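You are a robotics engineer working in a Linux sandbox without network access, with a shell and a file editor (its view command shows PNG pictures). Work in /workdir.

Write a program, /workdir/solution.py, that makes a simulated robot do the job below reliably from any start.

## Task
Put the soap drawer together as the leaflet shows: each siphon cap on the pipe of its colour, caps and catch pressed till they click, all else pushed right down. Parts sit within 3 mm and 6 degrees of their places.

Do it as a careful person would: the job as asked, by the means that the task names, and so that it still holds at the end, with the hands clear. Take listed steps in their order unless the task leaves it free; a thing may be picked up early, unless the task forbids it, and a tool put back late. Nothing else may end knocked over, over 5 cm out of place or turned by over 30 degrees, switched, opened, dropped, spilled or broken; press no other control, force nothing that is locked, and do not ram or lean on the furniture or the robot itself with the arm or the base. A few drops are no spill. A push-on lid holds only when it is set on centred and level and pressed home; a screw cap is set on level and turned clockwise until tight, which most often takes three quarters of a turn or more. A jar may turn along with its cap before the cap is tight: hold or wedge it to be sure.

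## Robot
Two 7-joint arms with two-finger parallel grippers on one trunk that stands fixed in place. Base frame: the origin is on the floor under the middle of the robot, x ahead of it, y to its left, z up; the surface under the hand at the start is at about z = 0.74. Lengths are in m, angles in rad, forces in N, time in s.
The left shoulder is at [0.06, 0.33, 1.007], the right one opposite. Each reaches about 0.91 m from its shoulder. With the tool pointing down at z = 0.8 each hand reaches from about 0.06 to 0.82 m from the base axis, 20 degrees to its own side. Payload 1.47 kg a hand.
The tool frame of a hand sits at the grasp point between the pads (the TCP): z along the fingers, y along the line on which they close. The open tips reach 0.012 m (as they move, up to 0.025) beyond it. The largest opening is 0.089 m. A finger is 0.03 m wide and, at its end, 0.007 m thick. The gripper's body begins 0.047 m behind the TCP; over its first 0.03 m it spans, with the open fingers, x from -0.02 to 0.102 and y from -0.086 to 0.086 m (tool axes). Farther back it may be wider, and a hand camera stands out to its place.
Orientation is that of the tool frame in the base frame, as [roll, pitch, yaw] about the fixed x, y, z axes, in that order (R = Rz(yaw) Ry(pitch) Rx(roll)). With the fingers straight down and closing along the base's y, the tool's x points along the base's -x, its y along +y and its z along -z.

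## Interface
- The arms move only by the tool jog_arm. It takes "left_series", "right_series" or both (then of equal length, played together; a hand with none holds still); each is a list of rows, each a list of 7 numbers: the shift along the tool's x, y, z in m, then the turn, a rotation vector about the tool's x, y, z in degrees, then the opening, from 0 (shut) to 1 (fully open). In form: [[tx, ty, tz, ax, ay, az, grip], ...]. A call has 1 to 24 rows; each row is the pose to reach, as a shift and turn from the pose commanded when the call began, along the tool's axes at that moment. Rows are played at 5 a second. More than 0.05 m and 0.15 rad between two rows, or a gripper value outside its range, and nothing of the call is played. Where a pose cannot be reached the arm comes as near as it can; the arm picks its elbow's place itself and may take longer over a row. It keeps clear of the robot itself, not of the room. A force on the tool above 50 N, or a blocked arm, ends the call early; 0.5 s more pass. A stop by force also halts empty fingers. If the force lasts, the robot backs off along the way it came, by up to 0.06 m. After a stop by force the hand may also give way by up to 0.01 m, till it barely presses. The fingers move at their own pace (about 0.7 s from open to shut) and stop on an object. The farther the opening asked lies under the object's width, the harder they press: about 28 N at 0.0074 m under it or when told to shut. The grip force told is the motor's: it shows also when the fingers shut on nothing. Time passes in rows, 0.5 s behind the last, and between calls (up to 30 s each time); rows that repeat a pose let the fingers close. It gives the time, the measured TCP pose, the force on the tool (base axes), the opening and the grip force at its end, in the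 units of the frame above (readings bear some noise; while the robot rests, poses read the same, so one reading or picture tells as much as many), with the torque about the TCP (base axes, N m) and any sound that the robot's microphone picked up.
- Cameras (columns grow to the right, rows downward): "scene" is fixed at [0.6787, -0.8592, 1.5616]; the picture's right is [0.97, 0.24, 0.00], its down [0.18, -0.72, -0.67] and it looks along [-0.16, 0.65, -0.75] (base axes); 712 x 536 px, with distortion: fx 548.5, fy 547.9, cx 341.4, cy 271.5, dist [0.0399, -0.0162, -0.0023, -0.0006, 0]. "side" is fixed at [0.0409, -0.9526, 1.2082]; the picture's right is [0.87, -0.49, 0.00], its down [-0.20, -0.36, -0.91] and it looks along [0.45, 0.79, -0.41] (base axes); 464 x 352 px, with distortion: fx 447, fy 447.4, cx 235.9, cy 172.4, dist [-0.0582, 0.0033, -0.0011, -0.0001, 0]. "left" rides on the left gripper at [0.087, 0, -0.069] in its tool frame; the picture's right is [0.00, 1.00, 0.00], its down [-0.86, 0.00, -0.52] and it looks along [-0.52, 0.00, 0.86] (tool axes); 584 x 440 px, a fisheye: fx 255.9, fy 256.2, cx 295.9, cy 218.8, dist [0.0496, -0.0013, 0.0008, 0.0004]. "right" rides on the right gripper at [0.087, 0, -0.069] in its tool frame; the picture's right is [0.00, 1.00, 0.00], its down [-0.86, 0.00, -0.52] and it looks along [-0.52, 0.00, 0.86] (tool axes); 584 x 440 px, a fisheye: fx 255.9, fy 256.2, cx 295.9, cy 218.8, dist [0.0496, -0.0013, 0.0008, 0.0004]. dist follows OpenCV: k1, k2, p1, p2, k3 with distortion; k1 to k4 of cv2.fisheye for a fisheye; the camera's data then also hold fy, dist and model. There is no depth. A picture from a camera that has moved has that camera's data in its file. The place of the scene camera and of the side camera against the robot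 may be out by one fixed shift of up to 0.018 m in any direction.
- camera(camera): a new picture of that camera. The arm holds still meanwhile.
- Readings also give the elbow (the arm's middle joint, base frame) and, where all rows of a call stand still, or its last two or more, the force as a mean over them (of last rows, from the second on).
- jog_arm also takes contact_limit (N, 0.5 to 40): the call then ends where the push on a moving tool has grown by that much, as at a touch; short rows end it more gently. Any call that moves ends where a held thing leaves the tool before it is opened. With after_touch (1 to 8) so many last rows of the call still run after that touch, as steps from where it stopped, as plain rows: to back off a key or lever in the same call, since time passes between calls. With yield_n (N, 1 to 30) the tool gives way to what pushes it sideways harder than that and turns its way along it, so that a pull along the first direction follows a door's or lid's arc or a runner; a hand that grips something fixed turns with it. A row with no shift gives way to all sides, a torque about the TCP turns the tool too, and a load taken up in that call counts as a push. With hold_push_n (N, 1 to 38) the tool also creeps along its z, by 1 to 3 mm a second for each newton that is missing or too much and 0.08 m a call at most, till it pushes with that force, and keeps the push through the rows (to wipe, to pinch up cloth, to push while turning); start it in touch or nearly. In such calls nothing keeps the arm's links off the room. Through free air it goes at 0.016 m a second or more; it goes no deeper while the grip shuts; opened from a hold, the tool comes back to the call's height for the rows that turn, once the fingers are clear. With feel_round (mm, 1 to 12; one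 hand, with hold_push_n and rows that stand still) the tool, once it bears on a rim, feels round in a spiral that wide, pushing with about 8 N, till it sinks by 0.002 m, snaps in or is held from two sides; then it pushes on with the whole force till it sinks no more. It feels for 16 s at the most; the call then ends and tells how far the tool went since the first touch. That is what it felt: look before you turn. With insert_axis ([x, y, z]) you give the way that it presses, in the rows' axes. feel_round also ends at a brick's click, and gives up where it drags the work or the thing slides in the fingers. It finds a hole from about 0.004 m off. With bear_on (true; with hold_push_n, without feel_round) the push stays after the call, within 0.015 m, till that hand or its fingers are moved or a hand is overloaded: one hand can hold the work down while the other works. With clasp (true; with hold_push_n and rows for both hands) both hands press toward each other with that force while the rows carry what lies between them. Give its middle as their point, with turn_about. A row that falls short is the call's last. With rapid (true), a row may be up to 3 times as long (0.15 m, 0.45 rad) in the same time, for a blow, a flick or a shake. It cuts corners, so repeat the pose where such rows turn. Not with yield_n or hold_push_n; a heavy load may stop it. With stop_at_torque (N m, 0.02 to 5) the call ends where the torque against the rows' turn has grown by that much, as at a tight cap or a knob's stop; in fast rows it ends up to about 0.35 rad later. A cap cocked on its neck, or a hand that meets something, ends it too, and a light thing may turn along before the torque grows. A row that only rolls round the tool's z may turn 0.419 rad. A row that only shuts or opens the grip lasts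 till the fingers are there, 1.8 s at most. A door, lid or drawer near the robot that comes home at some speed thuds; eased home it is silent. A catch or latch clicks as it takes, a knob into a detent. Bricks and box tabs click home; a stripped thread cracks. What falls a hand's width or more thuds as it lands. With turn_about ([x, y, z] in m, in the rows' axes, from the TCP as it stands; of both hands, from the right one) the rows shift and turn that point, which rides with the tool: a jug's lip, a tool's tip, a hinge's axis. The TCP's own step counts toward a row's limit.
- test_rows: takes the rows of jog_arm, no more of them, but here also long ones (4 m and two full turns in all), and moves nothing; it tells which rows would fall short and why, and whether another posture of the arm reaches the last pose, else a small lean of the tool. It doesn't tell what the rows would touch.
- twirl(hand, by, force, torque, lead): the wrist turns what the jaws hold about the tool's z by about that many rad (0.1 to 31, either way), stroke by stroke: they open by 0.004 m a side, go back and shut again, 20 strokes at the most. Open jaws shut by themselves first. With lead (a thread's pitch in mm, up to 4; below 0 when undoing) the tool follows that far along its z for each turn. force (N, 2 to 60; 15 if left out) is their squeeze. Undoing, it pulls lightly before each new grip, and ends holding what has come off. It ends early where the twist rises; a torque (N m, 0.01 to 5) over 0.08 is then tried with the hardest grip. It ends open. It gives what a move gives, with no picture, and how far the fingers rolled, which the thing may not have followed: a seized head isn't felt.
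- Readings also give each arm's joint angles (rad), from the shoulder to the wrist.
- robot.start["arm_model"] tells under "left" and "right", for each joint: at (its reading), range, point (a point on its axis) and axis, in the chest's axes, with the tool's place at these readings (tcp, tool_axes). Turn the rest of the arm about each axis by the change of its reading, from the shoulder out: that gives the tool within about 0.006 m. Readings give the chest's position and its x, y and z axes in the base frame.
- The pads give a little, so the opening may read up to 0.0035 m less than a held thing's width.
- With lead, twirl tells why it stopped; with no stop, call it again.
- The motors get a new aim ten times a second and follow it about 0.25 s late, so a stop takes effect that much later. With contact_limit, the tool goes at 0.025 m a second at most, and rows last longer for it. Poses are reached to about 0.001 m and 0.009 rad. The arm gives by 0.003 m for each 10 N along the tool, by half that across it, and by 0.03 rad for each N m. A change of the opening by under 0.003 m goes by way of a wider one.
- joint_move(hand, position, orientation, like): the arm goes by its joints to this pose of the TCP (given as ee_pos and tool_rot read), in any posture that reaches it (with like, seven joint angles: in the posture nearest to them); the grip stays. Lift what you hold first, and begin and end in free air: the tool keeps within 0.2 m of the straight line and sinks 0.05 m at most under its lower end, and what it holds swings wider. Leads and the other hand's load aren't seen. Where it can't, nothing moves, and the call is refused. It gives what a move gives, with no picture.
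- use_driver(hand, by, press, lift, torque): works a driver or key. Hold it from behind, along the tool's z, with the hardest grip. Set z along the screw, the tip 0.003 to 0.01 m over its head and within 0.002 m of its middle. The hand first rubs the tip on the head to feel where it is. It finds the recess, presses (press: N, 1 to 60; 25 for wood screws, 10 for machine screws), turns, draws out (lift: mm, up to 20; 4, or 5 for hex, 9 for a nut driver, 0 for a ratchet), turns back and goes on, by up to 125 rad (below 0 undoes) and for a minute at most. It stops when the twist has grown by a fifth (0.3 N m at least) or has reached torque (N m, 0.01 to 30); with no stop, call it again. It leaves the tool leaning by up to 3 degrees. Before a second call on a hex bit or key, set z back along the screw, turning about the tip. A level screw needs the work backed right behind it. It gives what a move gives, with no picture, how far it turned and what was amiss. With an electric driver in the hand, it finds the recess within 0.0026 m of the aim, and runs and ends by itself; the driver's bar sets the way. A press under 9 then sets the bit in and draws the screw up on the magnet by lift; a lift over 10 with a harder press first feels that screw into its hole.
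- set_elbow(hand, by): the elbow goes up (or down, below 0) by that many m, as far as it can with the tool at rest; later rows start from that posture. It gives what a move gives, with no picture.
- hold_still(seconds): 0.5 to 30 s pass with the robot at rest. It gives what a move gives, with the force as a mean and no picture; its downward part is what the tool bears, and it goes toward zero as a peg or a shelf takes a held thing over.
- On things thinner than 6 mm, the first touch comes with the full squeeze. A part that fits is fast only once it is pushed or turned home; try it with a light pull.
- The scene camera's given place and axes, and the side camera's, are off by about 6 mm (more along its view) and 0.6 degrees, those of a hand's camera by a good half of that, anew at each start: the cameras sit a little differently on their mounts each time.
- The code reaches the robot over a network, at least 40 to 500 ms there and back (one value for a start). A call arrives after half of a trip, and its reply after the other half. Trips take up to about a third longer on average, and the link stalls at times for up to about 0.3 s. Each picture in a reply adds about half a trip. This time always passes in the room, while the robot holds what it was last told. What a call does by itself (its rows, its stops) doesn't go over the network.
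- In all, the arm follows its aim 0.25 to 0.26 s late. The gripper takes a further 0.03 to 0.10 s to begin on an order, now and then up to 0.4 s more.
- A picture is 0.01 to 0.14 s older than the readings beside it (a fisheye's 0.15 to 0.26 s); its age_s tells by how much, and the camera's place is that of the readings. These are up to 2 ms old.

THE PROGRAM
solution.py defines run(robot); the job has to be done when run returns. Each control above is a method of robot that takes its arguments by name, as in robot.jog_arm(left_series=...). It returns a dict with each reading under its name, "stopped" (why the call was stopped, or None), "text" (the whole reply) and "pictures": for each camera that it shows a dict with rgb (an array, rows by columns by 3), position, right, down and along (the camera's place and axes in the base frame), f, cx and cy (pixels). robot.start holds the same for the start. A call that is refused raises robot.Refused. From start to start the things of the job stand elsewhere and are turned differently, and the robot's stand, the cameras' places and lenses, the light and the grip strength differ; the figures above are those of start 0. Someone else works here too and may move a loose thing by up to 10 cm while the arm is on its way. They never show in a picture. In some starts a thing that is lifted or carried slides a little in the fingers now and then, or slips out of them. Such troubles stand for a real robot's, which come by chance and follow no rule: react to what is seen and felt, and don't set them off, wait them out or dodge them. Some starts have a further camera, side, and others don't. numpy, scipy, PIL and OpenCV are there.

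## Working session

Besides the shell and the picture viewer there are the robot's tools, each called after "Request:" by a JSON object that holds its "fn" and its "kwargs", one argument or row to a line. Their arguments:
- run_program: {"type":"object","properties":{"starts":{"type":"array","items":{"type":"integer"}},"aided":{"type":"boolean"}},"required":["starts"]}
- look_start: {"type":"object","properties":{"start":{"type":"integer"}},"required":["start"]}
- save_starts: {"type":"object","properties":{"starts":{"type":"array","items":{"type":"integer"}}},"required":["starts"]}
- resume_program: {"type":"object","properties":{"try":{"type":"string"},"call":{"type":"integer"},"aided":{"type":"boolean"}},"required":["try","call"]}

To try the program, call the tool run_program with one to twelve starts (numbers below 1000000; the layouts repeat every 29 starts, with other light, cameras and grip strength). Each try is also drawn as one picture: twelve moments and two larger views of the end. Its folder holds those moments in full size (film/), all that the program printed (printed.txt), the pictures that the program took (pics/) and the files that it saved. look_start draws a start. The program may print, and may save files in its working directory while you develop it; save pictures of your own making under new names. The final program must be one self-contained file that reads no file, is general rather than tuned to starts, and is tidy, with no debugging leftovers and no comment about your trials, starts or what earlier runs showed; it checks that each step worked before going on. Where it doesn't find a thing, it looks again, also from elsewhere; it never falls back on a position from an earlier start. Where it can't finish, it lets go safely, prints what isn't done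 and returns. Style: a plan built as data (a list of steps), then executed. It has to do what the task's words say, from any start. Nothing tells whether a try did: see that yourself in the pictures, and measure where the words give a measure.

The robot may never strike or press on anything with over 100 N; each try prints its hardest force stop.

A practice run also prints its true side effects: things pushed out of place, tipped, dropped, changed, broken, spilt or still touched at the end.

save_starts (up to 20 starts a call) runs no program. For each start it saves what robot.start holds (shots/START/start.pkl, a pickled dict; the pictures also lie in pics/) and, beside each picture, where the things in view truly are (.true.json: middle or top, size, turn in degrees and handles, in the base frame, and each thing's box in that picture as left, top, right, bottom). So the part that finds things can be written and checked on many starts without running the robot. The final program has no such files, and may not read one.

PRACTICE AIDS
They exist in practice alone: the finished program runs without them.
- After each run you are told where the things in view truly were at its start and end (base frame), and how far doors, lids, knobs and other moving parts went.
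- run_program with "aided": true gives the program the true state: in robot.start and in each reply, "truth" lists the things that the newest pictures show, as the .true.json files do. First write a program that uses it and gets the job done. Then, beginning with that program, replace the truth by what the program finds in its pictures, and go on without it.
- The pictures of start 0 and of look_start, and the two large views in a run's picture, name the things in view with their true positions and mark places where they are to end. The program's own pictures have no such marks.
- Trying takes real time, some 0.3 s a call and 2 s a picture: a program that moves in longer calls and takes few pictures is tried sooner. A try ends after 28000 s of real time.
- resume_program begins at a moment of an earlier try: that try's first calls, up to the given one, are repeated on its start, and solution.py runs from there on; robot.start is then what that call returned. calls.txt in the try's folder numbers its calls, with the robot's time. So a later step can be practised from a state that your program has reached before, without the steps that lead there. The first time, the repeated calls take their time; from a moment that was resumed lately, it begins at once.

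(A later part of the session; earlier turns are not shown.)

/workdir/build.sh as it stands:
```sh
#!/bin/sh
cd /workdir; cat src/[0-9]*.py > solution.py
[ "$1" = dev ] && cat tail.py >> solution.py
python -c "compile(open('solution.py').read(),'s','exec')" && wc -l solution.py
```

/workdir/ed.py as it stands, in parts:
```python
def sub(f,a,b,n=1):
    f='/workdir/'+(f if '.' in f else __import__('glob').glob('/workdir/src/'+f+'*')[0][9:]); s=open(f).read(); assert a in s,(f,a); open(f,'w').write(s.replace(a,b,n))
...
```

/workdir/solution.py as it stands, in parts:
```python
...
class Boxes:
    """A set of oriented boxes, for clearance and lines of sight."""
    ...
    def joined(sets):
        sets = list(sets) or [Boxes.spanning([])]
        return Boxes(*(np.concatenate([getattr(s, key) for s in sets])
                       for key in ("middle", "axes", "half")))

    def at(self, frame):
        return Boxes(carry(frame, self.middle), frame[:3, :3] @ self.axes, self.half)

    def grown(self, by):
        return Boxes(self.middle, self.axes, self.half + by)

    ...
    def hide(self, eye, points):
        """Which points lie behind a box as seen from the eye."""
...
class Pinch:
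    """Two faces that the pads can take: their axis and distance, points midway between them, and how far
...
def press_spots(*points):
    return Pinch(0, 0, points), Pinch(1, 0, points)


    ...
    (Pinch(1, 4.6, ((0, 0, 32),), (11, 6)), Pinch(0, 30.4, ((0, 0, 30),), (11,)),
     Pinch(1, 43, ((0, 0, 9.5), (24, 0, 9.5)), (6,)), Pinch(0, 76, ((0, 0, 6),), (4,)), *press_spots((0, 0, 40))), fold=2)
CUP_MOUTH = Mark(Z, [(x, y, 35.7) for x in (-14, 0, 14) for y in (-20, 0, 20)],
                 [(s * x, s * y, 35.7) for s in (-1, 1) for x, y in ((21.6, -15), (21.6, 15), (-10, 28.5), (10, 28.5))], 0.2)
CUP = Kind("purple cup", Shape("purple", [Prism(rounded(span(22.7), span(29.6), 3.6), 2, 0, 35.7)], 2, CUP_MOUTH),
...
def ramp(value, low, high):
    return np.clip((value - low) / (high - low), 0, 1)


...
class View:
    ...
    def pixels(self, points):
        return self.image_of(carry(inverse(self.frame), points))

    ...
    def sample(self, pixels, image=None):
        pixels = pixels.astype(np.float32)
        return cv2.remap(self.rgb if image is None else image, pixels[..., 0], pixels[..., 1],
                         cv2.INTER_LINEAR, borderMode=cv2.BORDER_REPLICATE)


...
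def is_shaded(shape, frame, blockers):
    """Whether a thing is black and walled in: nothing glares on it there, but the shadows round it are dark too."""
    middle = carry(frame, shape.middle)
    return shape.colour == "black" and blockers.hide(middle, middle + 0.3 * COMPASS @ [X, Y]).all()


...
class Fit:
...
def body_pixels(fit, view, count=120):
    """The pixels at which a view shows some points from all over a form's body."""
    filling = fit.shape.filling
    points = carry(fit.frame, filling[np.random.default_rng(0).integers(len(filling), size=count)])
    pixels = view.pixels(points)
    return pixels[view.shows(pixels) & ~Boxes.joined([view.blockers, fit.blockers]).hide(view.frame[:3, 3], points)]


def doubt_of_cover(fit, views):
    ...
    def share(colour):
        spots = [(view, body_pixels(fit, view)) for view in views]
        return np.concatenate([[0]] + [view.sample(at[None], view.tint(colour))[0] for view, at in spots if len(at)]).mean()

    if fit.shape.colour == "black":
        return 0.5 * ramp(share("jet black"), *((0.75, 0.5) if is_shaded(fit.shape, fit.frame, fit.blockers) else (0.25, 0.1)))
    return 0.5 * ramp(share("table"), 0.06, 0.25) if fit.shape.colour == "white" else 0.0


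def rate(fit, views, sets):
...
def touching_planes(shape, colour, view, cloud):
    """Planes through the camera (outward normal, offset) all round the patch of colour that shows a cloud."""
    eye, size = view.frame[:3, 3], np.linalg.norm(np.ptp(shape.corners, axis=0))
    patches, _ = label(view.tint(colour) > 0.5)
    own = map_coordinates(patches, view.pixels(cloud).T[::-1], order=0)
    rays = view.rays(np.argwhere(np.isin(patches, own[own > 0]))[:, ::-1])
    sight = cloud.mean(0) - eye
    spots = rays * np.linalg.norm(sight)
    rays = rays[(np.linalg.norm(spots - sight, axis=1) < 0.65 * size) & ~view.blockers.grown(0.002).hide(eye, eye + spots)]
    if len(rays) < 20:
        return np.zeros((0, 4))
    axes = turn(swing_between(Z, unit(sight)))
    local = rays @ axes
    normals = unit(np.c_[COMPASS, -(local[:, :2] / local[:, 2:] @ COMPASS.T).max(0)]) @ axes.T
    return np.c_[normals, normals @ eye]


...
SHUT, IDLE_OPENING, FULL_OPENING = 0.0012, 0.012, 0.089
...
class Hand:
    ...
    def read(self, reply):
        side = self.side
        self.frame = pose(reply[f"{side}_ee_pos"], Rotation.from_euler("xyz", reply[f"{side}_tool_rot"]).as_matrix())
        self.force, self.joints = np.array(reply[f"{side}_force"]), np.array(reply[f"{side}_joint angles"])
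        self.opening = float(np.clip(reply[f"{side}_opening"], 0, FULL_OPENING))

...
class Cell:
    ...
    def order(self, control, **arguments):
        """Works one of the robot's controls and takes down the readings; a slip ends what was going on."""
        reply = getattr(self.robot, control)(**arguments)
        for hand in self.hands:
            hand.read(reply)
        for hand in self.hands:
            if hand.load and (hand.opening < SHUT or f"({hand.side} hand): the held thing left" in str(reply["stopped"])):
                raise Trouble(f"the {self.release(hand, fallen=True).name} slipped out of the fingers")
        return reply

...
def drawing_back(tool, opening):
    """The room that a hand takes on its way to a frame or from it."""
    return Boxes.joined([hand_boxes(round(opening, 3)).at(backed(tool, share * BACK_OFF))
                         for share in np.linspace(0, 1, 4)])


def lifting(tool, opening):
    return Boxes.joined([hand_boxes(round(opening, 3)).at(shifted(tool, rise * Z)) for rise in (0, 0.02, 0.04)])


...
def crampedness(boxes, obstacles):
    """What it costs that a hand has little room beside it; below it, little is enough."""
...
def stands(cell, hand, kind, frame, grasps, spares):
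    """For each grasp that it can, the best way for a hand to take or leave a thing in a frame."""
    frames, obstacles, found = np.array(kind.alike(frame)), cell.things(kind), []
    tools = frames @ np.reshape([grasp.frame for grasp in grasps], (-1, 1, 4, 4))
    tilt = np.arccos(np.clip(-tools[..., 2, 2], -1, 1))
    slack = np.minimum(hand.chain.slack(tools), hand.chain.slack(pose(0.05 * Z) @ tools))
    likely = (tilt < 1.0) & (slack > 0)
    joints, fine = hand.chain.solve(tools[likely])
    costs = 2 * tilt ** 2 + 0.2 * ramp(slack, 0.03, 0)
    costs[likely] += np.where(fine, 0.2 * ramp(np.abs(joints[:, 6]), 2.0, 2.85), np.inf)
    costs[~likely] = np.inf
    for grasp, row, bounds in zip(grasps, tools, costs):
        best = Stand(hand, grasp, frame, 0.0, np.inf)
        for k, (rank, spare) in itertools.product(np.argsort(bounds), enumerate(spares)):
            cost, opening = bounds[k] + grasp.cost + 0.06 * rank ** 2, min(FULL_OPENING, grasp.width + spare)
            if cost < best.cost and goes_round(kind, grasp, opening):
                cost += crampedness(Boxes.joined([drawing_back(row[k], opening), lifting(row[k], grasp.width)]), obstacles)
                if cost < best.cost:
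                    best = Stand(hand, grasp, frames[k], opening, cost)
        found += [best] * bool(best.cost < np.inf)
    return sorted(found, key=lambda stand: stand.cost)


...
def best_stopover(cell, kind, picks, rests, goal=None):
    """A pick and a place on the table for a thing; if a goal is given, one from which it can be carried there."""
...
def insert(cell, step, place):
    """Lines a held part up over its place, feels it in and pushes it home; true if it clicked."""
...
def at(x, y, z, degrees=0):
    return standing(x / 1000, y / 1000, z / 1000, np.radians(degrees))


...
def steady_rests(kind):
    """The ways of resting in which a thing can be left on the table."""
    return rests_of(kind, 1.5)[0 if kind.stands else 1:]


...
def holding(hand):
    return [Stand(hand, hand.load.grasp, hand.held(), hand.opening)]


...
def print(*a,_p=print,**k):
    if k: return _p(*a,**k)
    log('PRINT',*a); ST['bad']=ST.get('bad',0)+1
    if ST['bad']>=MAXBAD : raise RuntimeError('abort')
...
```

```bash
cd /workdir && cat src/90_act* src/95_plan*
```

```text
# ---------------------------------------------------------------- handling things

HOVER = 0.064
FIRM_BITE = 0.005  # for a thing thinner than this the finger tips go on down till they brush what it lies on
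DISTRUST = 0.4  # added to the cost of a grasp each time that it fails
TOUCH, DRAG, PUSHES = 5.0, 14.0, (10.0, 15.0, 21.0, 28.0)


def draw_back(hand, distance=BACK_OFF):
    hand.follow(glide(hand.frame, backed(hand.frame, distance), 0.006))


def lift(hand, height):
    hand.follow(glide(hand.frame, shifted(hand.frame, height * Z), 0.009))


def seize(cell, kind, stand, views, squarely=True):
    """Comes up to a thing, makes sure by one more look that it is still there, and shuts the fingers on it."""
    hand, giver, before = stand.hand, cell.holder(kind), cell.where(kind)
    hand.asked = stand.opening
    stand.grasp.cost += DISTRUST
    travel(cell, hand, backed(stand.tool, BACK_OFF), aside=not giver)
    view = picture(cell, hand)
    alone = measured(cell, kind, [view])
    if alone is None:
        raise Trouble(f"the {kind.name} is no longer where it was seen")
    moved = np.linalg.norm(carry(alone.frame - before, kind.shape.middle)) > 0.006
    if moved or not remeasure(cell, kind, [view] + views):
        cell.note(kind, alone.frame)
    thing = cell.where(kind) @ inverse(before) @ stand.thing
    if kind.fold > 2:
        thing[:3, :3] = turn(swing_between(stand.thing[:3, 2], thing[:3, 2])) @ stand.thing[:3, :3]
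    tool = thing @ stand.grasp.frame
    if gap(tool, stand.tool)[0] > 0.005 or gap(tool, stand.tool)[1] > 0.12:
        raise Trouble(f"the {kind.name} has moved")
    hand.trim(backed(tool, 0.03), 0.0007)
    if hand.feel(tool, TOUCH) or gap(hand.frame, tool)[0] < 0.003:
        hand.trim(tool, 0.0007)
        if stand.grasp.bite < FIRM_BITE:
            hand.play([backed(hand.frame, stand.grasp.bite - FIRM_BITE)] * 2)
        hand.set_opening(0)
        width = stand.grasp.width if squarely else hand.opening
        if max(SHUT, width - 0.005) < hand.opening < width + 0.003:
            hand.load = Load(kind, Grasp(inverse(thing) @ hand.frame, width), doubtful=not squarely)
            stand.grasp.cost -= DISTRUST
            return
        hand.set_opening(stand.opening)
    draw_back(hand)
    raise Trouble(f"the fingers did not get hold of the {kind.name}")


def take(cell, kind, pick, views, squarely=True):
    seize(cell, kind, pick, views, squarely)
    lift(pick.hand, 0.04)


def let_go(cell, hand, opening):
    cell.release(hand)
    hand.set_opening(opening)
    draw_back(hand)


def put_down(cell, place):
    hand = place.hand
    travel(cell, hand, shifted(place.tool, 0.04 * Z))
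    hand.feel(shifted(place.tool, -0.006 * Z), TOUCH / 2, 0.002)
    let_go(cell, hand, max(place.opening, hand.opening + 0.004))


def watch(cell, hand):
    """Pictures of a held thing, by its own hand's camera and, each time from somewhere new, by the other's."""
    own = picture(cell, hand)
    other = look_at(cell, [cell.other(hand)], hand.load.kind, hand.held(), 0.2, [own, *cell.watched[-2:]])
    cell.watched += [other] * bool(other)
    return [own] + [other] * bool(other)


def hand_over(cell, giver, taker):
    """Passes a thing on in the air, once the pictures show that it is held as was thought."""
    kind, grasp = giver.load.kind, giver.load.grasp
    travel(cell, giver, taker.thing @ grasp.frame)
    views = watch(cell, giver) + watch(cell, giver)[1:]
    if not remeasure(cell, kind, views, turned=True):
        giver.load.doubtful = True
        raise Trouble(f"the {kind.name} was not seen in the hand")
    if gap(grasp.frame, giver.load.grasp.frame)[1] > 0.15 or gap(grasp.frame, giver.load.grasp.frame)[0] > 0.02:
        return
    seize(cell, kind, Stand(taker.hand, taker.grasp, giver.held(), taker.opening), views[1:])
    let_go(cell, giver, grasp.width + 0.012)
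    park(cell, giver)
    cell.watched.clear()


def slide(cell, kind, pick, tool):
    """Slides a thing over the table by as much as the tool's frame lies from the pick."""
    seize(cell, kind, pick, [], squarely=False)
    pick.hand.feel(shifted(pick.hand.frame, (tool - pick.tool)[:3, 3]), DRAG, 0.005)
    let_go(cell, pick.hand, pick.opening)
    locate(cell, kind)


def push_home(hand, step, height):
    """Pushes harder and harder until the part clicks, or is down by the given measure of its height."""
    for force in PUSHES if step.clicks else PUSHES[:2]:
        hand.push(force)
        if hand.clicked if step.clicks else height() < 0.001:
            break
    hand.push(1.0, 5)


def insert(cell, step, place):
    """Lines a held part up over its place, feels it in and pushes it home; true if it was left there."""
    hand, seat = place.hand, inverse(cell.at[SHELL]) @ place.thing

    def aim(height):
        return cell.at[SHELL] @ pose(height * Z) @ seat @ hand.load.grasp.frame

    def height():
        return hand.held()[2, 3] - TABLE - seat[2, 3]

    travel(cell, hand, aim(HOVER - seat[2, 3]))
    hand.clicked = False
    for attempt in range(3):
        if not relate(cell, step.kind, watch(cell, hand)) and attempt < 2:
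            continue
        if gap(aim(0), place.tool)[0] > 0.012 or gap(aim(0), place.tool)[1] > 0.1:
            return False
        hand.trim(aim(height()), 0.001)
        if hand.feel(aim(step.entry + 0.003), TOUCH):
            hand.trim(aim(step.entry + 0.003), 0.0003, step.lever)
            hand.feel(aim(-0.002), TOUCH, 0.002)
        if abs(height() - step.entry) < 0.005:
            hand.push(PUSHES[0], 2, feel_round=3)
        if height() < step.entry - 0.005:
            push_home(hand, step, height)
            if hand.clicked or height() < max(0.007, step.entry / 2):
                reached = cell.at[SHELL] @ pose(max(0.0, height()) * Z) @ seat
                let_go(cell, hand, place.opening)
                cell.note(step.kind, reached)
                return True
        lift(hand, max(0.006, HOVER - seat[2, 3] - height()))
    hand.load.doubtful = True
    raise Trouble(f"the {step.kind.name} would not go in")


def press(cell, step):
    """Presses a part home with the shut fingers; true if it clicked or was felt to be right down."""
    goal, above = cell.at[SHELL] @ step.place, max(0.0, misplacement(cell, step)[1])
    stand = next(iter(all_stands(cell, step.kind, goal, grasps_of(step.kind, True), (0,))), None)
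    if stand is None:
        raise Trouble(f"no hand gets at the {step.kind.name} to press it")
    hand = stand.hand
    hand.asked, hand.clicked = 0.0, False

    def height():
        return hand.frame[2, 3] - stand.tool[2, 3]

    travel(cell, hand, shifted(stand.tool, (above + 0.03) * Z))
    hand.trim(shifted(stand.tool, (above + 0.008) * Z), 0.0007)
    if not hand.feel(shifted(stand.tool, -0.005 * Z), TOUCH, 0.002):
        push_home(hand, step, height)
    down = abs(height()) < 0.0013
    lift(hand, 0.04)
    return hand.clicked or down


def misplacement(cell, step):
    return step.kind.difference(cell.at[step.kind], cell.at[SHELL] @ step.place)


def is_over_place(cell, step):
    if step.kind not in cell.at:
        return False
    aside, above, angle = misplacement(cell, step)
    return aside < 0.004 and above < step.entry - 0.003 and angle < 0.15


def inspect(cell, step):
    """Looks at a part in the shell from two sides, and at the shell; gives the views if they show the part clearly."""
    views, hands = [], nearest_hands(cell, cell.at[step.kind][:3, 3])
    for kind, distance in ((step.kind, 0.17), (step.kind, 0.17), (SHELL, 0.22))[:3 if step.kind is PANEL else 2]:
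        views += filter(None, [look_at(cell, hands, kind, cell.at[kind], distance, views)])
    seat = inverse(cell.at[SHELL]) @ cell.at[step.kind]
    if relate(cell, step.kind, views) > (CLEARLY_SEEN if is_over_place(cell, step) else PLAINLY_SEEN):
        return views
    cell.note(step.kind, cell.at[SHELL] @ seat)
    return []

# ---------------------------------------------------------------- the plan

@dataclass
class Step:
    """A part, its place in the shell's frame, how far above that it first meets its guides, and whether it clicks."""
    kind: Kind
    place: np.ndarray
    entry: float
    clicks: bool = False

    @property
    def lever(self):
        return np.linalg.norm(self.kind.shape.corners[:, :2], axis=1).max().clip(0.03, 0.06)


def at(x, y, z, degrees=0):
    return standing(x / 1000, y / 1000, z / 1000, np.radians(degrees))


PLAN = [
    Step(BLUE_CAP, at(41, -28, 12), entry=0.022, clicks=True),
    Step(YELLOW_CAP, at(41, 60, 12), entry=0.022, clicks=True),
    Step(DIVIDER, at(5, 0, 4), entry=0.048),
    Step(ORANGE, at(40.75, 0, 4, 90), entry=0.048),
    Step(GREEN, at(-35.75, 45.3, 4, 90), entry=0.048),
    Step(SIEVE, at(-35.75, 73.2, 4), entry=0.048),
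    Step(CUP, at(-36, -40, 4.5), entry=0.0065),
    Step(COVER, at(40.75, -51, 40), entry=0.012),
    Step(CATCH, at(41, 113.6, 24), entry=0.016, clicks=True),
    Step(PANEL, at(0, -112, 0.5), entry=0.0515),
]


def steady_rests(kind):
    """The ways of resting in which a thing can be left on the table."""
    return rests_of(kind, 1.5)[0 if kind.stands else 1:]


def best_way(cell, step, picks):
    """The plainest way on for a part: its name, the pick that it begins with, and the stand that it leads to."""
    kind, goal = step.kind, cell.at[SHELL] @ step.place
    direct = best_carry(cell, kind, picks, goal)
    ways = (("carry", lambda: direct and (kind.stands or direct[1].cost < 1.0) and direct),
            ("put down", lambda: kind.stands and best_stopover(cell, kind, picks, rests_of(kind)[:1], goal)),
            ("hand over", lambda: best_handover(cell, kind, picks, goal)),
            ("carry", lambda: direct),
            ("put down", lambda: best_stopover(cell, kind, picks, steady_rests(kind))))
    return next(((name, *pair) for name, way in ways if (pair := way())), (None, None, None))


def holding(hand):
    return [Stand(hand, hand.load.grasp, hand.held(), hand.opening)]


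def fetch(cell, steps, views):
    """Picks a part up; where it or its place is hard to get at, it or the shell is slid to a better spot first."""
    step, kind = steps[0], steps[0].kind
    picks, goal = picks_of(cell, kind, cell.at[kind]), cell.at[SHELL] @ step.place
    pair = best_carry(cell, kind, picks, goal)
    awkward = not pair or pair[1].cost > 0.6
    hemmed_in = kind.shape.boxes.at(goal).clearance(cell.things(kind, SHELL, *cell.contents())) < 0.005
    if hemmed_in or awkward and (ease(cell, step, cell.at[SHELL]) < 0 or step is steps[-1]):
        if move := shell_slide(cell, steps):
            return slide(cell, SHELL, *move)
    if awkward and (not picks or picks[0].cost > 1.2 and not kind.stands):
        if move := nearer_slide(cell, kind, picks):
            return slide(cell, kind, *move)
    if pick := best_way(cell, step, picks)[1]:
        return take(cell, kind, pick, views)
    for leans in ((0, 0.2, -0.2), (0.5, -0.5, 0.75, -0.75, 0.95, -0.95)):
        grasps = rough_grasps_of(kind, cell.at[kind], leans)
        if rough := all_stands(cell, kind, cell.at[kind], grasps, (0.012, 0.006, 0.003)):
            return take(cell, kind, rough[0], views, squarely=False)
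    raise Trouble(f"no hand can get hold of the {kind.name}")


def set_aside(cell, hand):
    """Sets a held thing down on free table: steadily if that can be, else as it hangs from the fingers."""
    kind, tool = hand.load.kind, pose(rotation=DOWN)
    hanging = pose(Z * (TABLE + 0.002 - outfit(hand).at(tool).lowest())) @ tool @ inverse(hand.load.grasp.frame)
    pair = best_stopover(cell, kind, holding(hand), steady_rests(kind)) or best_stopover(cell, kind, holding(hand), [hanging])
    if pair is None:
        raise Trouble(f"there is no room to set the {kind.name} down")
    put_down(cell, pair[1])


def deliver(cell, step, hand):
    """Takes a held part on toward its place; true if it was put in."""
    way, _, stand = (None,) * 3 if hand.load.doubtful else best_way(cell, step, holding(hand))
    if way == "carry":
        return insert(cell, step, stand)
    if way == "hand over":
        hand_over(cell, hand, stand)
    elif way == "put down":
        put_down(cell, stand)
    else:
        set_aside(cell, hand)
    return False


def regroup(cell):
    """After a trouble: takes empty hands up out of the work, and makes sure of the shell and the rack."""
    for hand in cell.hands:
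        if not hand.load and hand.boxes().lowest() < SAFE_HEIGHT:
            lift(hand, SAFE_HEIGHT + 0.005 - hand.boxes().lowest())
    locate(cell, SHELL)
    with contextlib.suppress(Trouble):
        locate(cell, RACK)


def carry_out(cell, steps):
    """Works at the first of the steps until it is seen, heard or felt to be done; false if that does not come about."""
    step, put_in, home, presses, troubled = steps[0], False, False, 0, False
    cell.watched.clear()
    for _ in range(30):
        try:
            if troubled:
                regroup(cell)
                troubled = False
            if hand := cell.holder(step.kind):
                put_in, presses = False, 0
                put_in = deliver(cell, step, hand)
                home = put_in and hand.clicked
                continue
            views = inspect(cell, step) if is_over_place(cell, step) else []
            by_touch = put_in and not presses and is_over_place(cell, step)
            if not (views or home or by_touch):
                views = locate(cell, step.kind)
            placed = is_over_place(cell, step)
            if home or views and placed and misplacement(cell, step)[1] < 0.0018 and (presses or not step.clicks):
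                cell.fitted.append(step.kind)
                return True
            if placed and presses < 1 + step.clicks:
                presses += 1
                home = press(cell, step)
                continue
            if placed:
                regroup(cell)
            fetch(cell, steps, views)
        except (Trouble, cell.robot.Refused) as trouble:
            print(f"{step.kind.name}: {trouble}")
            troubled = True
    return False


def stand_clear(cell):
    """Puts down whatever is still held, and takes both hands away."""
    for hand in cell.hands:
        with contextlib.suppress(Trouble):
            if hand.load:
                set_aside(cell, hand)
        with contextlib.suppress(Trouble):
            park(cell, hand)


def run(robot):
    cell, left = Cell(robot), list(PLAN)
    for _ in range(3):
        try:
            take_stock(cell)
        except Trouble as trouble:
            print(trouble)
            continue
        while left and carry_out(cell, left):
            left.pop(0)
        break
    stand_clear(cell)
    print("Not done: " + ", ".join(step.kind.name for step in left) if left else "The drawer is put together.")
```

```bash
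cd /workdir && awk 'length>120{print FILENAME": "FNR": "length}' src/*.py; (python -m pyflakes --version; python -m flake8 --version; python -m pycodestyle --version) 2>&1 | head; cat ed.py; sed -n 300,330p src/30_fit.py; sed -n 1,40p src/40_find.py
```

```text
src/20_forms.py: 104: 122
src/20_forms.py: 106: 125
src/30_fit.py: 264: 124
src/30_fit.py: 267: 127
src/40_find.py: 121: 123
src/60_cell.py: 47: 122
src/80_grasp.py: 122: 123
src/95_plan.py: 82: 126
python3.13: No module named pyflakes
python3.13: No module named flake8
python3.13: No module named pycodestyle
def sub(f,a,b,n=1):
    f='/workdir/'+(f if '.' in f else __import__('glob').glob('/workdir/src/'+f+'*')[0][9:]); s=open(f).read(); assert a in s,(f,a); open(f,'w').write(s.replace(a,b,n))
def redo(f,name,new):
    """replace a top-level def/class"""
    import re
    f=__import__('glob').glob('/workdir/src/'+f+'*')[0]; s=open(f).read()
    m=re.search(r'^(@[^\n]*\n)*(def|class) '+name+r'\b.*?(?=\n\n\n|\n\Z)',s,re.S|re.M); assert m,name
    s=s[:m.start()]+new.strip('\n')+s[m.end():]; open(f,'w').write(s.replace('\n\n\n\n\n\n','\n\n\n'))
            for k, edges in sets:
                error, slopes, camera = misfit(edges, fits[k].frame)
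                span = spans[k]
                if calibrate:
                    slopes = np.c_[slopes, camera]
                    span = np.r_[span, spans[len(fits) + lenses.index(edges.view.lens)]]
                share = edges.trust * edges.length / (1 + (error / width) ** 2) ** 2
                weight[np.ix_(span, span)] += slopes.T @ (slopes * share[:, None])
                pull[span] += slopes.T @ (error * share)
            step = -np.linalg.solve(weight, pull)
            for fit, span in zip(fits, spans):
                fit.frame = fit.frame @ twist(step[span])
            for lens, span in zip(lenses, spans[len(fits):]):
                lens.twist = lens.twist + step[span]
    spread = np.linalg.inv(weight)
    for lens, span in zip(lenses, spans[len(fits):]):
        lens.weight = np.linalg.inv(spread[np.ix_(span, span)])
    for k, fit in enumerate(fits):
        rate(fit, views, [edges for j, edges in sets if j == k])


def best_fit(start, frames, views, reaches=(NEAR, FAR, WIDE), steady=None):
    """The best fit from any of the frames; the first frame and the nearest reach are given the benefit."""
    def worth(k, rank):
        fit = start(frames[k])
        adjust([fit], [view.loosened(steady) for view in views], reaches[rank], calibrate=True)
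        return fit.score - 0.03 * bool(k) - 0.01 * rank, fit

    return max(itertools.starmap(worth, np.ndindex(len(frames), len(reaches))), key=lambda pair: pair[0])[1]

# ---------------------------------------------------------------- finding things

def edge_maps(views, colour, grid, blockers):
    """For each outward bearing, how clearly the views show an edge of that colour at the grid's points."""
    total = np.zeros((len(BEARINGS), *grid.shape[:2]), np.float32)
    seen, sum_up = np.full(grid.shape[:2], 0.4, np.float32), np.ones((1, 3))
    for view in views:
        pixels, shown = view.cover(grid, blockers)
        seen += shown
        rgb, own = view.sample(pixels), view.sample(pixels, view.tint(colour))
        by_x, by_y = cv2.Sobel(rgb, -1, 0, 1), cv2.Sobel(rgb, -1, 1, 0)
        xx, yy, xy = (cv2.transform(product, sum_up) for product in (by_x * by_x, by_y * by_y, by_x * by_y))
        strength = ramp(np.sqrt(xx + yy) / (1 + 1.4 * cv2.transform(rgb, sum_up)), 0.03, 0.15)
        at = np.nonzero(shown & (strength > 0.05) & (cv2.dilate(own, None) > 0.1))
        bearing = np.arctan2(2 * xy[at], xx[at] - yy[at]) / 2
        across = 1.2 * np.array([np.cos(bearing), np.sin(bearing)])
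        ahead, behind = (map_coordinates(own, at + side * across, order=1) for side in (1, -1))
        facing = np.cos(bearing - BEARINGS[:, None])
        merit = np.where(facing > 0, behind * (1 - 0.5 * ahead), ahead * (1 - 0.5 * behind))
        total[:, at[0], at[1]] += strength[at] * merit * np.exp(8 * (facing * facing - 1))
    return np.stack([cv2.GaussianBlur(layer, (0, 0), 0.7) for layer in total / seen])


def level_outline(shape, frame, count=90):
    """Points on the edges, upright ones aside, that outline a form from above, and their outward bearings."""
    middle = carry(frame, shape.middle)
    eyes = [middle + 0.3 * Z + 0.2 * turn(k * np.pi / 3 * Z) @ X for k in range(6)]
    index = np.concatenate([seen[outline] for seen, outline in
                            (shape.edges_from(carry(inverse(frame), eye)) for eye in eyes)])
    index = np.sort(index[np.abs(shape.tangents[index] @ frame[2, :3]) < 0.85])
    index = index[np.linspace(0, len(index) - 1, min(count, len(index))).astype(int)]
    across = np.cross(shape.tangents[index] @ frame[:3, :3].T, Z)
    across *= np.sign((across * (shape.outward[index] @ frame[:3, :3].T)).sum(1))[:, None]
    return carry(frame, shape.points[index]), np.arctan2(across[:, 1], across[:, 0])


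def resting(shape, rotation):
    """The frame, so turned, in which a form just touches the table, with its middle over the origin."""
    return pose(np.r_[-(rotation @ shape.middle)[:2], TABLE - (shape.corners @ rotation[2]).min()], rotation)
```

```bash
cd /workdir && cat t6.py | head -60
```

```text
"""search after each recorded drop: first two pictures"""
exec(open('/workdir/rp.py').read())
import re,time
def cases():
    out=[]
    for d in sorted(glob.glob('runs/01[1249]_*')+glob.glob('runs/02[3-9]_*')+glob.glob('runs/0[3-9]?_*')):
        run=d.split('/')[1]; kind=None
        try: L=open(d+'/log.txt').read().split('\n')
        except: continue
        for l in L:
            m=re.search(r'PRINT.*?: the (.*) slipped',l)
            if m: kind=m.group(1); ns=[]
            m=kind and re.search(r'refit '+kind+r' ((?:[lr]\d+,?)+)',l)
            if m:
                ns=sorted(set(ns)|{int(x[1:]) for x in m.group(1).split(',')})
                if len(ns)>=2: out.append((run,kind,ns[:2])); kind=None
            if kind and (' seize ' in l or 'DONE' in l): kind=None
    return out
if __name__=='__main__':
    C=cases(); a=sys.argv[1:]
    sel=[c for i,c in enumerate(C) if (i%2==int(a[0]) if a[0] in '01' else True) and all(any(w in c[0]+c[1] for w in q.split('|')) for q in a[1:])]
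    for run,name,ns in sel:
        kind=BY[name]; views=[load(run,n)[1] for n in ns]; c,_=load(run,ns[0]); t=c.truth.get(kind) or load(run,ns[1])[0].truth.get(kind)
        if not t: print(run,name,ns,'no truth'); continue
        t0=time.time(); f=search(c,kind,views,0.14); r=f and max(f,refit(c,kind,views,f.frame),key=lambda f:f.score)
        e=r and np.round(1000*(carry(r.frame,kind.shape.middle)-t['centre'])); tl=r and np.degrees(np.arccos(r.frame[2,2].clip(-1,1)))
        ok=bool(r) and np.linalg.norm(e)<5.5 and abs(tl-t.get('tilt',0))<12
        print('ok ' if ok else 'BAD',run[-8:],name,ns,r and '%.2f %.2f'%(f.score,r.score),e,r and round(tl),t.get('tilt',0),'in' if (np.abs(carry(inverse(c.at[SHELL]),np.array(t['centre']))[:2])<(0.078,0.105)).all() else '','%.0fs'%(time.time()-t0),'far%.0f'%(1000*np.linalg.norm((carry(c.at[kind],kind.shape.middle)-t['centre'])[:2])),flush=True)
```

```bash
cd /workdir && cat > /tmp/e.py <<'EOF'
import sys; sys.path.insert(0,'/workdir')
from ed import *
sub('20','''Pinch(1, 43, ((0, 0, 9.5), (24, 0, 9.5)), (6,)), Pinch(0, 76, ((0, 0, 6),), (4,)), *press_spots((0, 0, 40))), fold=2)''',
'''Pinch(1, 43, ((0, 0, 9.5), (24, 0, 9.5)), (6,)), Pinch(0, 76, ((0, 0, 6),), (4,)), *press_spots((0, 0, 40))),
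    fold=2)''')
sub('20','''                 [(s * x, s * y, 35.7) for s in (-1, 1) for x, y in ((21.6, -15), (21.6, 15), (-10, 28.5), (10, 28.5))], 0.2)''',
'''                 [(s * x, s * y, 35.7) for x, y in ((21.6, -15), (21.6, 15), (-10, 28.5), (10, 28.5))
                  for s in (-1, 1)], 0.2)''')
sub('30','''        spots = [(view, body_pixels(fit, view)) for view in views]
        return np.concatenate([[0]] + [view.sample(at[None], view.tint(colour))[0] for view, at in spots if len(at)]).mean()

    if fit.shape.colour == "black":
        return 0.5 * ramp(share("jet black"), *((0.75, 0.5) if is_shaded(fit.shape, fit.frame, fit.blockers) else (0.25, 0.1)))
''','''        spots = [(view, body_pixels(fit, view)) for view in views]
        tints = [view.sample(pixels[None], view.tint(colour))[0] for view, pixels in spots if len(pixels)]
        return np.concatenate([[0]] + tints).mean()

    if fit.shape.colour == "black":
        enough, too_little = (0.75, 0.5) if is_shaded(fit.shape, fit.frame, fit.blockers) else (0.25, 0.1)
        return 0.5 * ramp(share("jet black"), enough, too_little)
''')
sub('40','''    rays = rays[(np.linalg.norm(spots - sight, axis=1) < 0.65 * size) & ~view.blockers.grown(0.002).hide(eye, eye + spots)]
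''','''    hidden = view.blockers.grown(0.002).hide(eye, eye + spots)
    rays = rays[(np.linalg.norm(spots - sight, axis=1) < 0.65 * size) & ~hidden]
''')
sub('60','''            if hand.load and (hand.opening < SHUT or f"({hand.side} hand): the held thing left" in str(reply["stopped"])):
''','''            told = f"({hand.side} hand): the held thing left" in str(reply["stopped"])
            if hand.load and (told or hand.opening < SHUT):
''')
sub('80','''                cost += crampedness(Boxes.joined([drawing_back(row[k], opening), lifting(row[k], grasp.width)]), obstacles)
''','''                swept = Boxes.joined([drawing_back(row[k], opening), lifting(row[k], grasp.width)])
                cost += crampedness(swept, obstacles)
''')
sub('95','''    pair = best_stopover(cell, kind, holding(hand), steady_rests(kind)) or best_stopover(cell, kind, holding(hand), [hanging])
''','''    pair = (best_stopover(cell, kind, holding(hand), steady_rests(kind))
            or best_stopover(cell, kind, holding(hand), [hanging]))
''')
EOF
python /tmp/e.py && awk 'length>120{print FILENAME": "FNR": "length}' src/*.py; ./build.sh && cat > /tmp/unused.py <<'EOF'
import ast,re,collections
s=open('/workdir/solution.py').read(); t=ast.parse(s)
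names=collections.Counter(re.findall(r'[A-Za-z_][A-Za-z_0-9]*',s))
for n in ast.walk(t):
    if isinstance(n,(ast.FunctionDef,ast.ClassDef)) and names[n.name]<2: print('def',n.name)
    if isinstance(n,ast.Name) and isinstance(n.ctx,ast.Store) and names[n.id]<2: print('var',n.id)
    if isinstance(n,ast.alias) and names[n.asname or n.name]<2: print('imp',n.name)
    if isinstance(n,ast.Attribute) and isinstance(n.ctx,ast.Store) and names[n.attr]<2: print('attr',n.attr)
for f in ast.walk(t):
    if isinstance(f,ast.FunctionDef):
        st={x.id for x in ast.walk(f) if isinstance(x,ast.Name) and isinstance(x.ctx,ast.Store)}|{a.arg for a in f.args.args}
        ld={x.id for x in ast.walk(f) if isinstance(x,ast.Name) and isinstance(x.ctx,ast.Load)}
        if st-ld-{'_','self'}: print(f.name,st-ld)
EOF
python /tmp/unused.py; (timeout 560 python t6.py 0 > o1.txt 2>&1 &  timeout 560 python t6.py 1 > o2.txt 2>&1; wait); cat o1.txt o2.txt | cut -c1-3 | sort | uniq -c; grep -h BAD o1.txt o2.txt
```

```text
2251 solution.py
def run
     12 BAD
     58 ok 
BAD _start95 orange divider [47, 48] 0.44 0.55 [-1. -0. -1.] 111 66 in 3s far72
BAD start177 orange divider [55, 56] 0.07 0.11 [  -6. -127.   23.] 0 90  1s far236
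BAD start221 black sieve [96, 97] 0.20 0.35 [-9. -1. 16.] 178 124 in 4s far11
BAD start222 white front panel [153, 154] 0.42 0.47 [-45.  -9.  -2.] 2 2  9s far2
BAD start127 green gate [56, 57] None None None 0  0s far275
BAD start203 long grey divider [40, 41] 0.45 0.48 [ 7. -4. -2.] 1 0 in 10s far3
BAD start203 white front panel [122, 123] 0.31 0.66 [ 0. -1. -2.] 80 98  35s far30
BAD start209 long grey divider [40, 41] 0.32 0.41 [ 7. -1. -4.] 90 90 in 64s far11
BAD start221 black sieve [86, 87] 0.17 0.25 [11. 53.  3.] 128 0  2s far176
BAD start222 red catch [118, 119] 0.21 0.22 [13.  6.  0.] 90 90  1s far80
BAD start239 orange divider [48, 49] 0.04 0.07 [ 45. -83.  17.] 0 90  0s far238
BAD start253 red catch [108, 109] None None None 90  0s far351
```

```bash
cd /workdir && grep -n "^INJECT" tail.py && ./build.sh dev && rm -rf src_ctx11 && cp -r src src_ctx11
```

```text
30:INJECT=0
2366 solution.py
```

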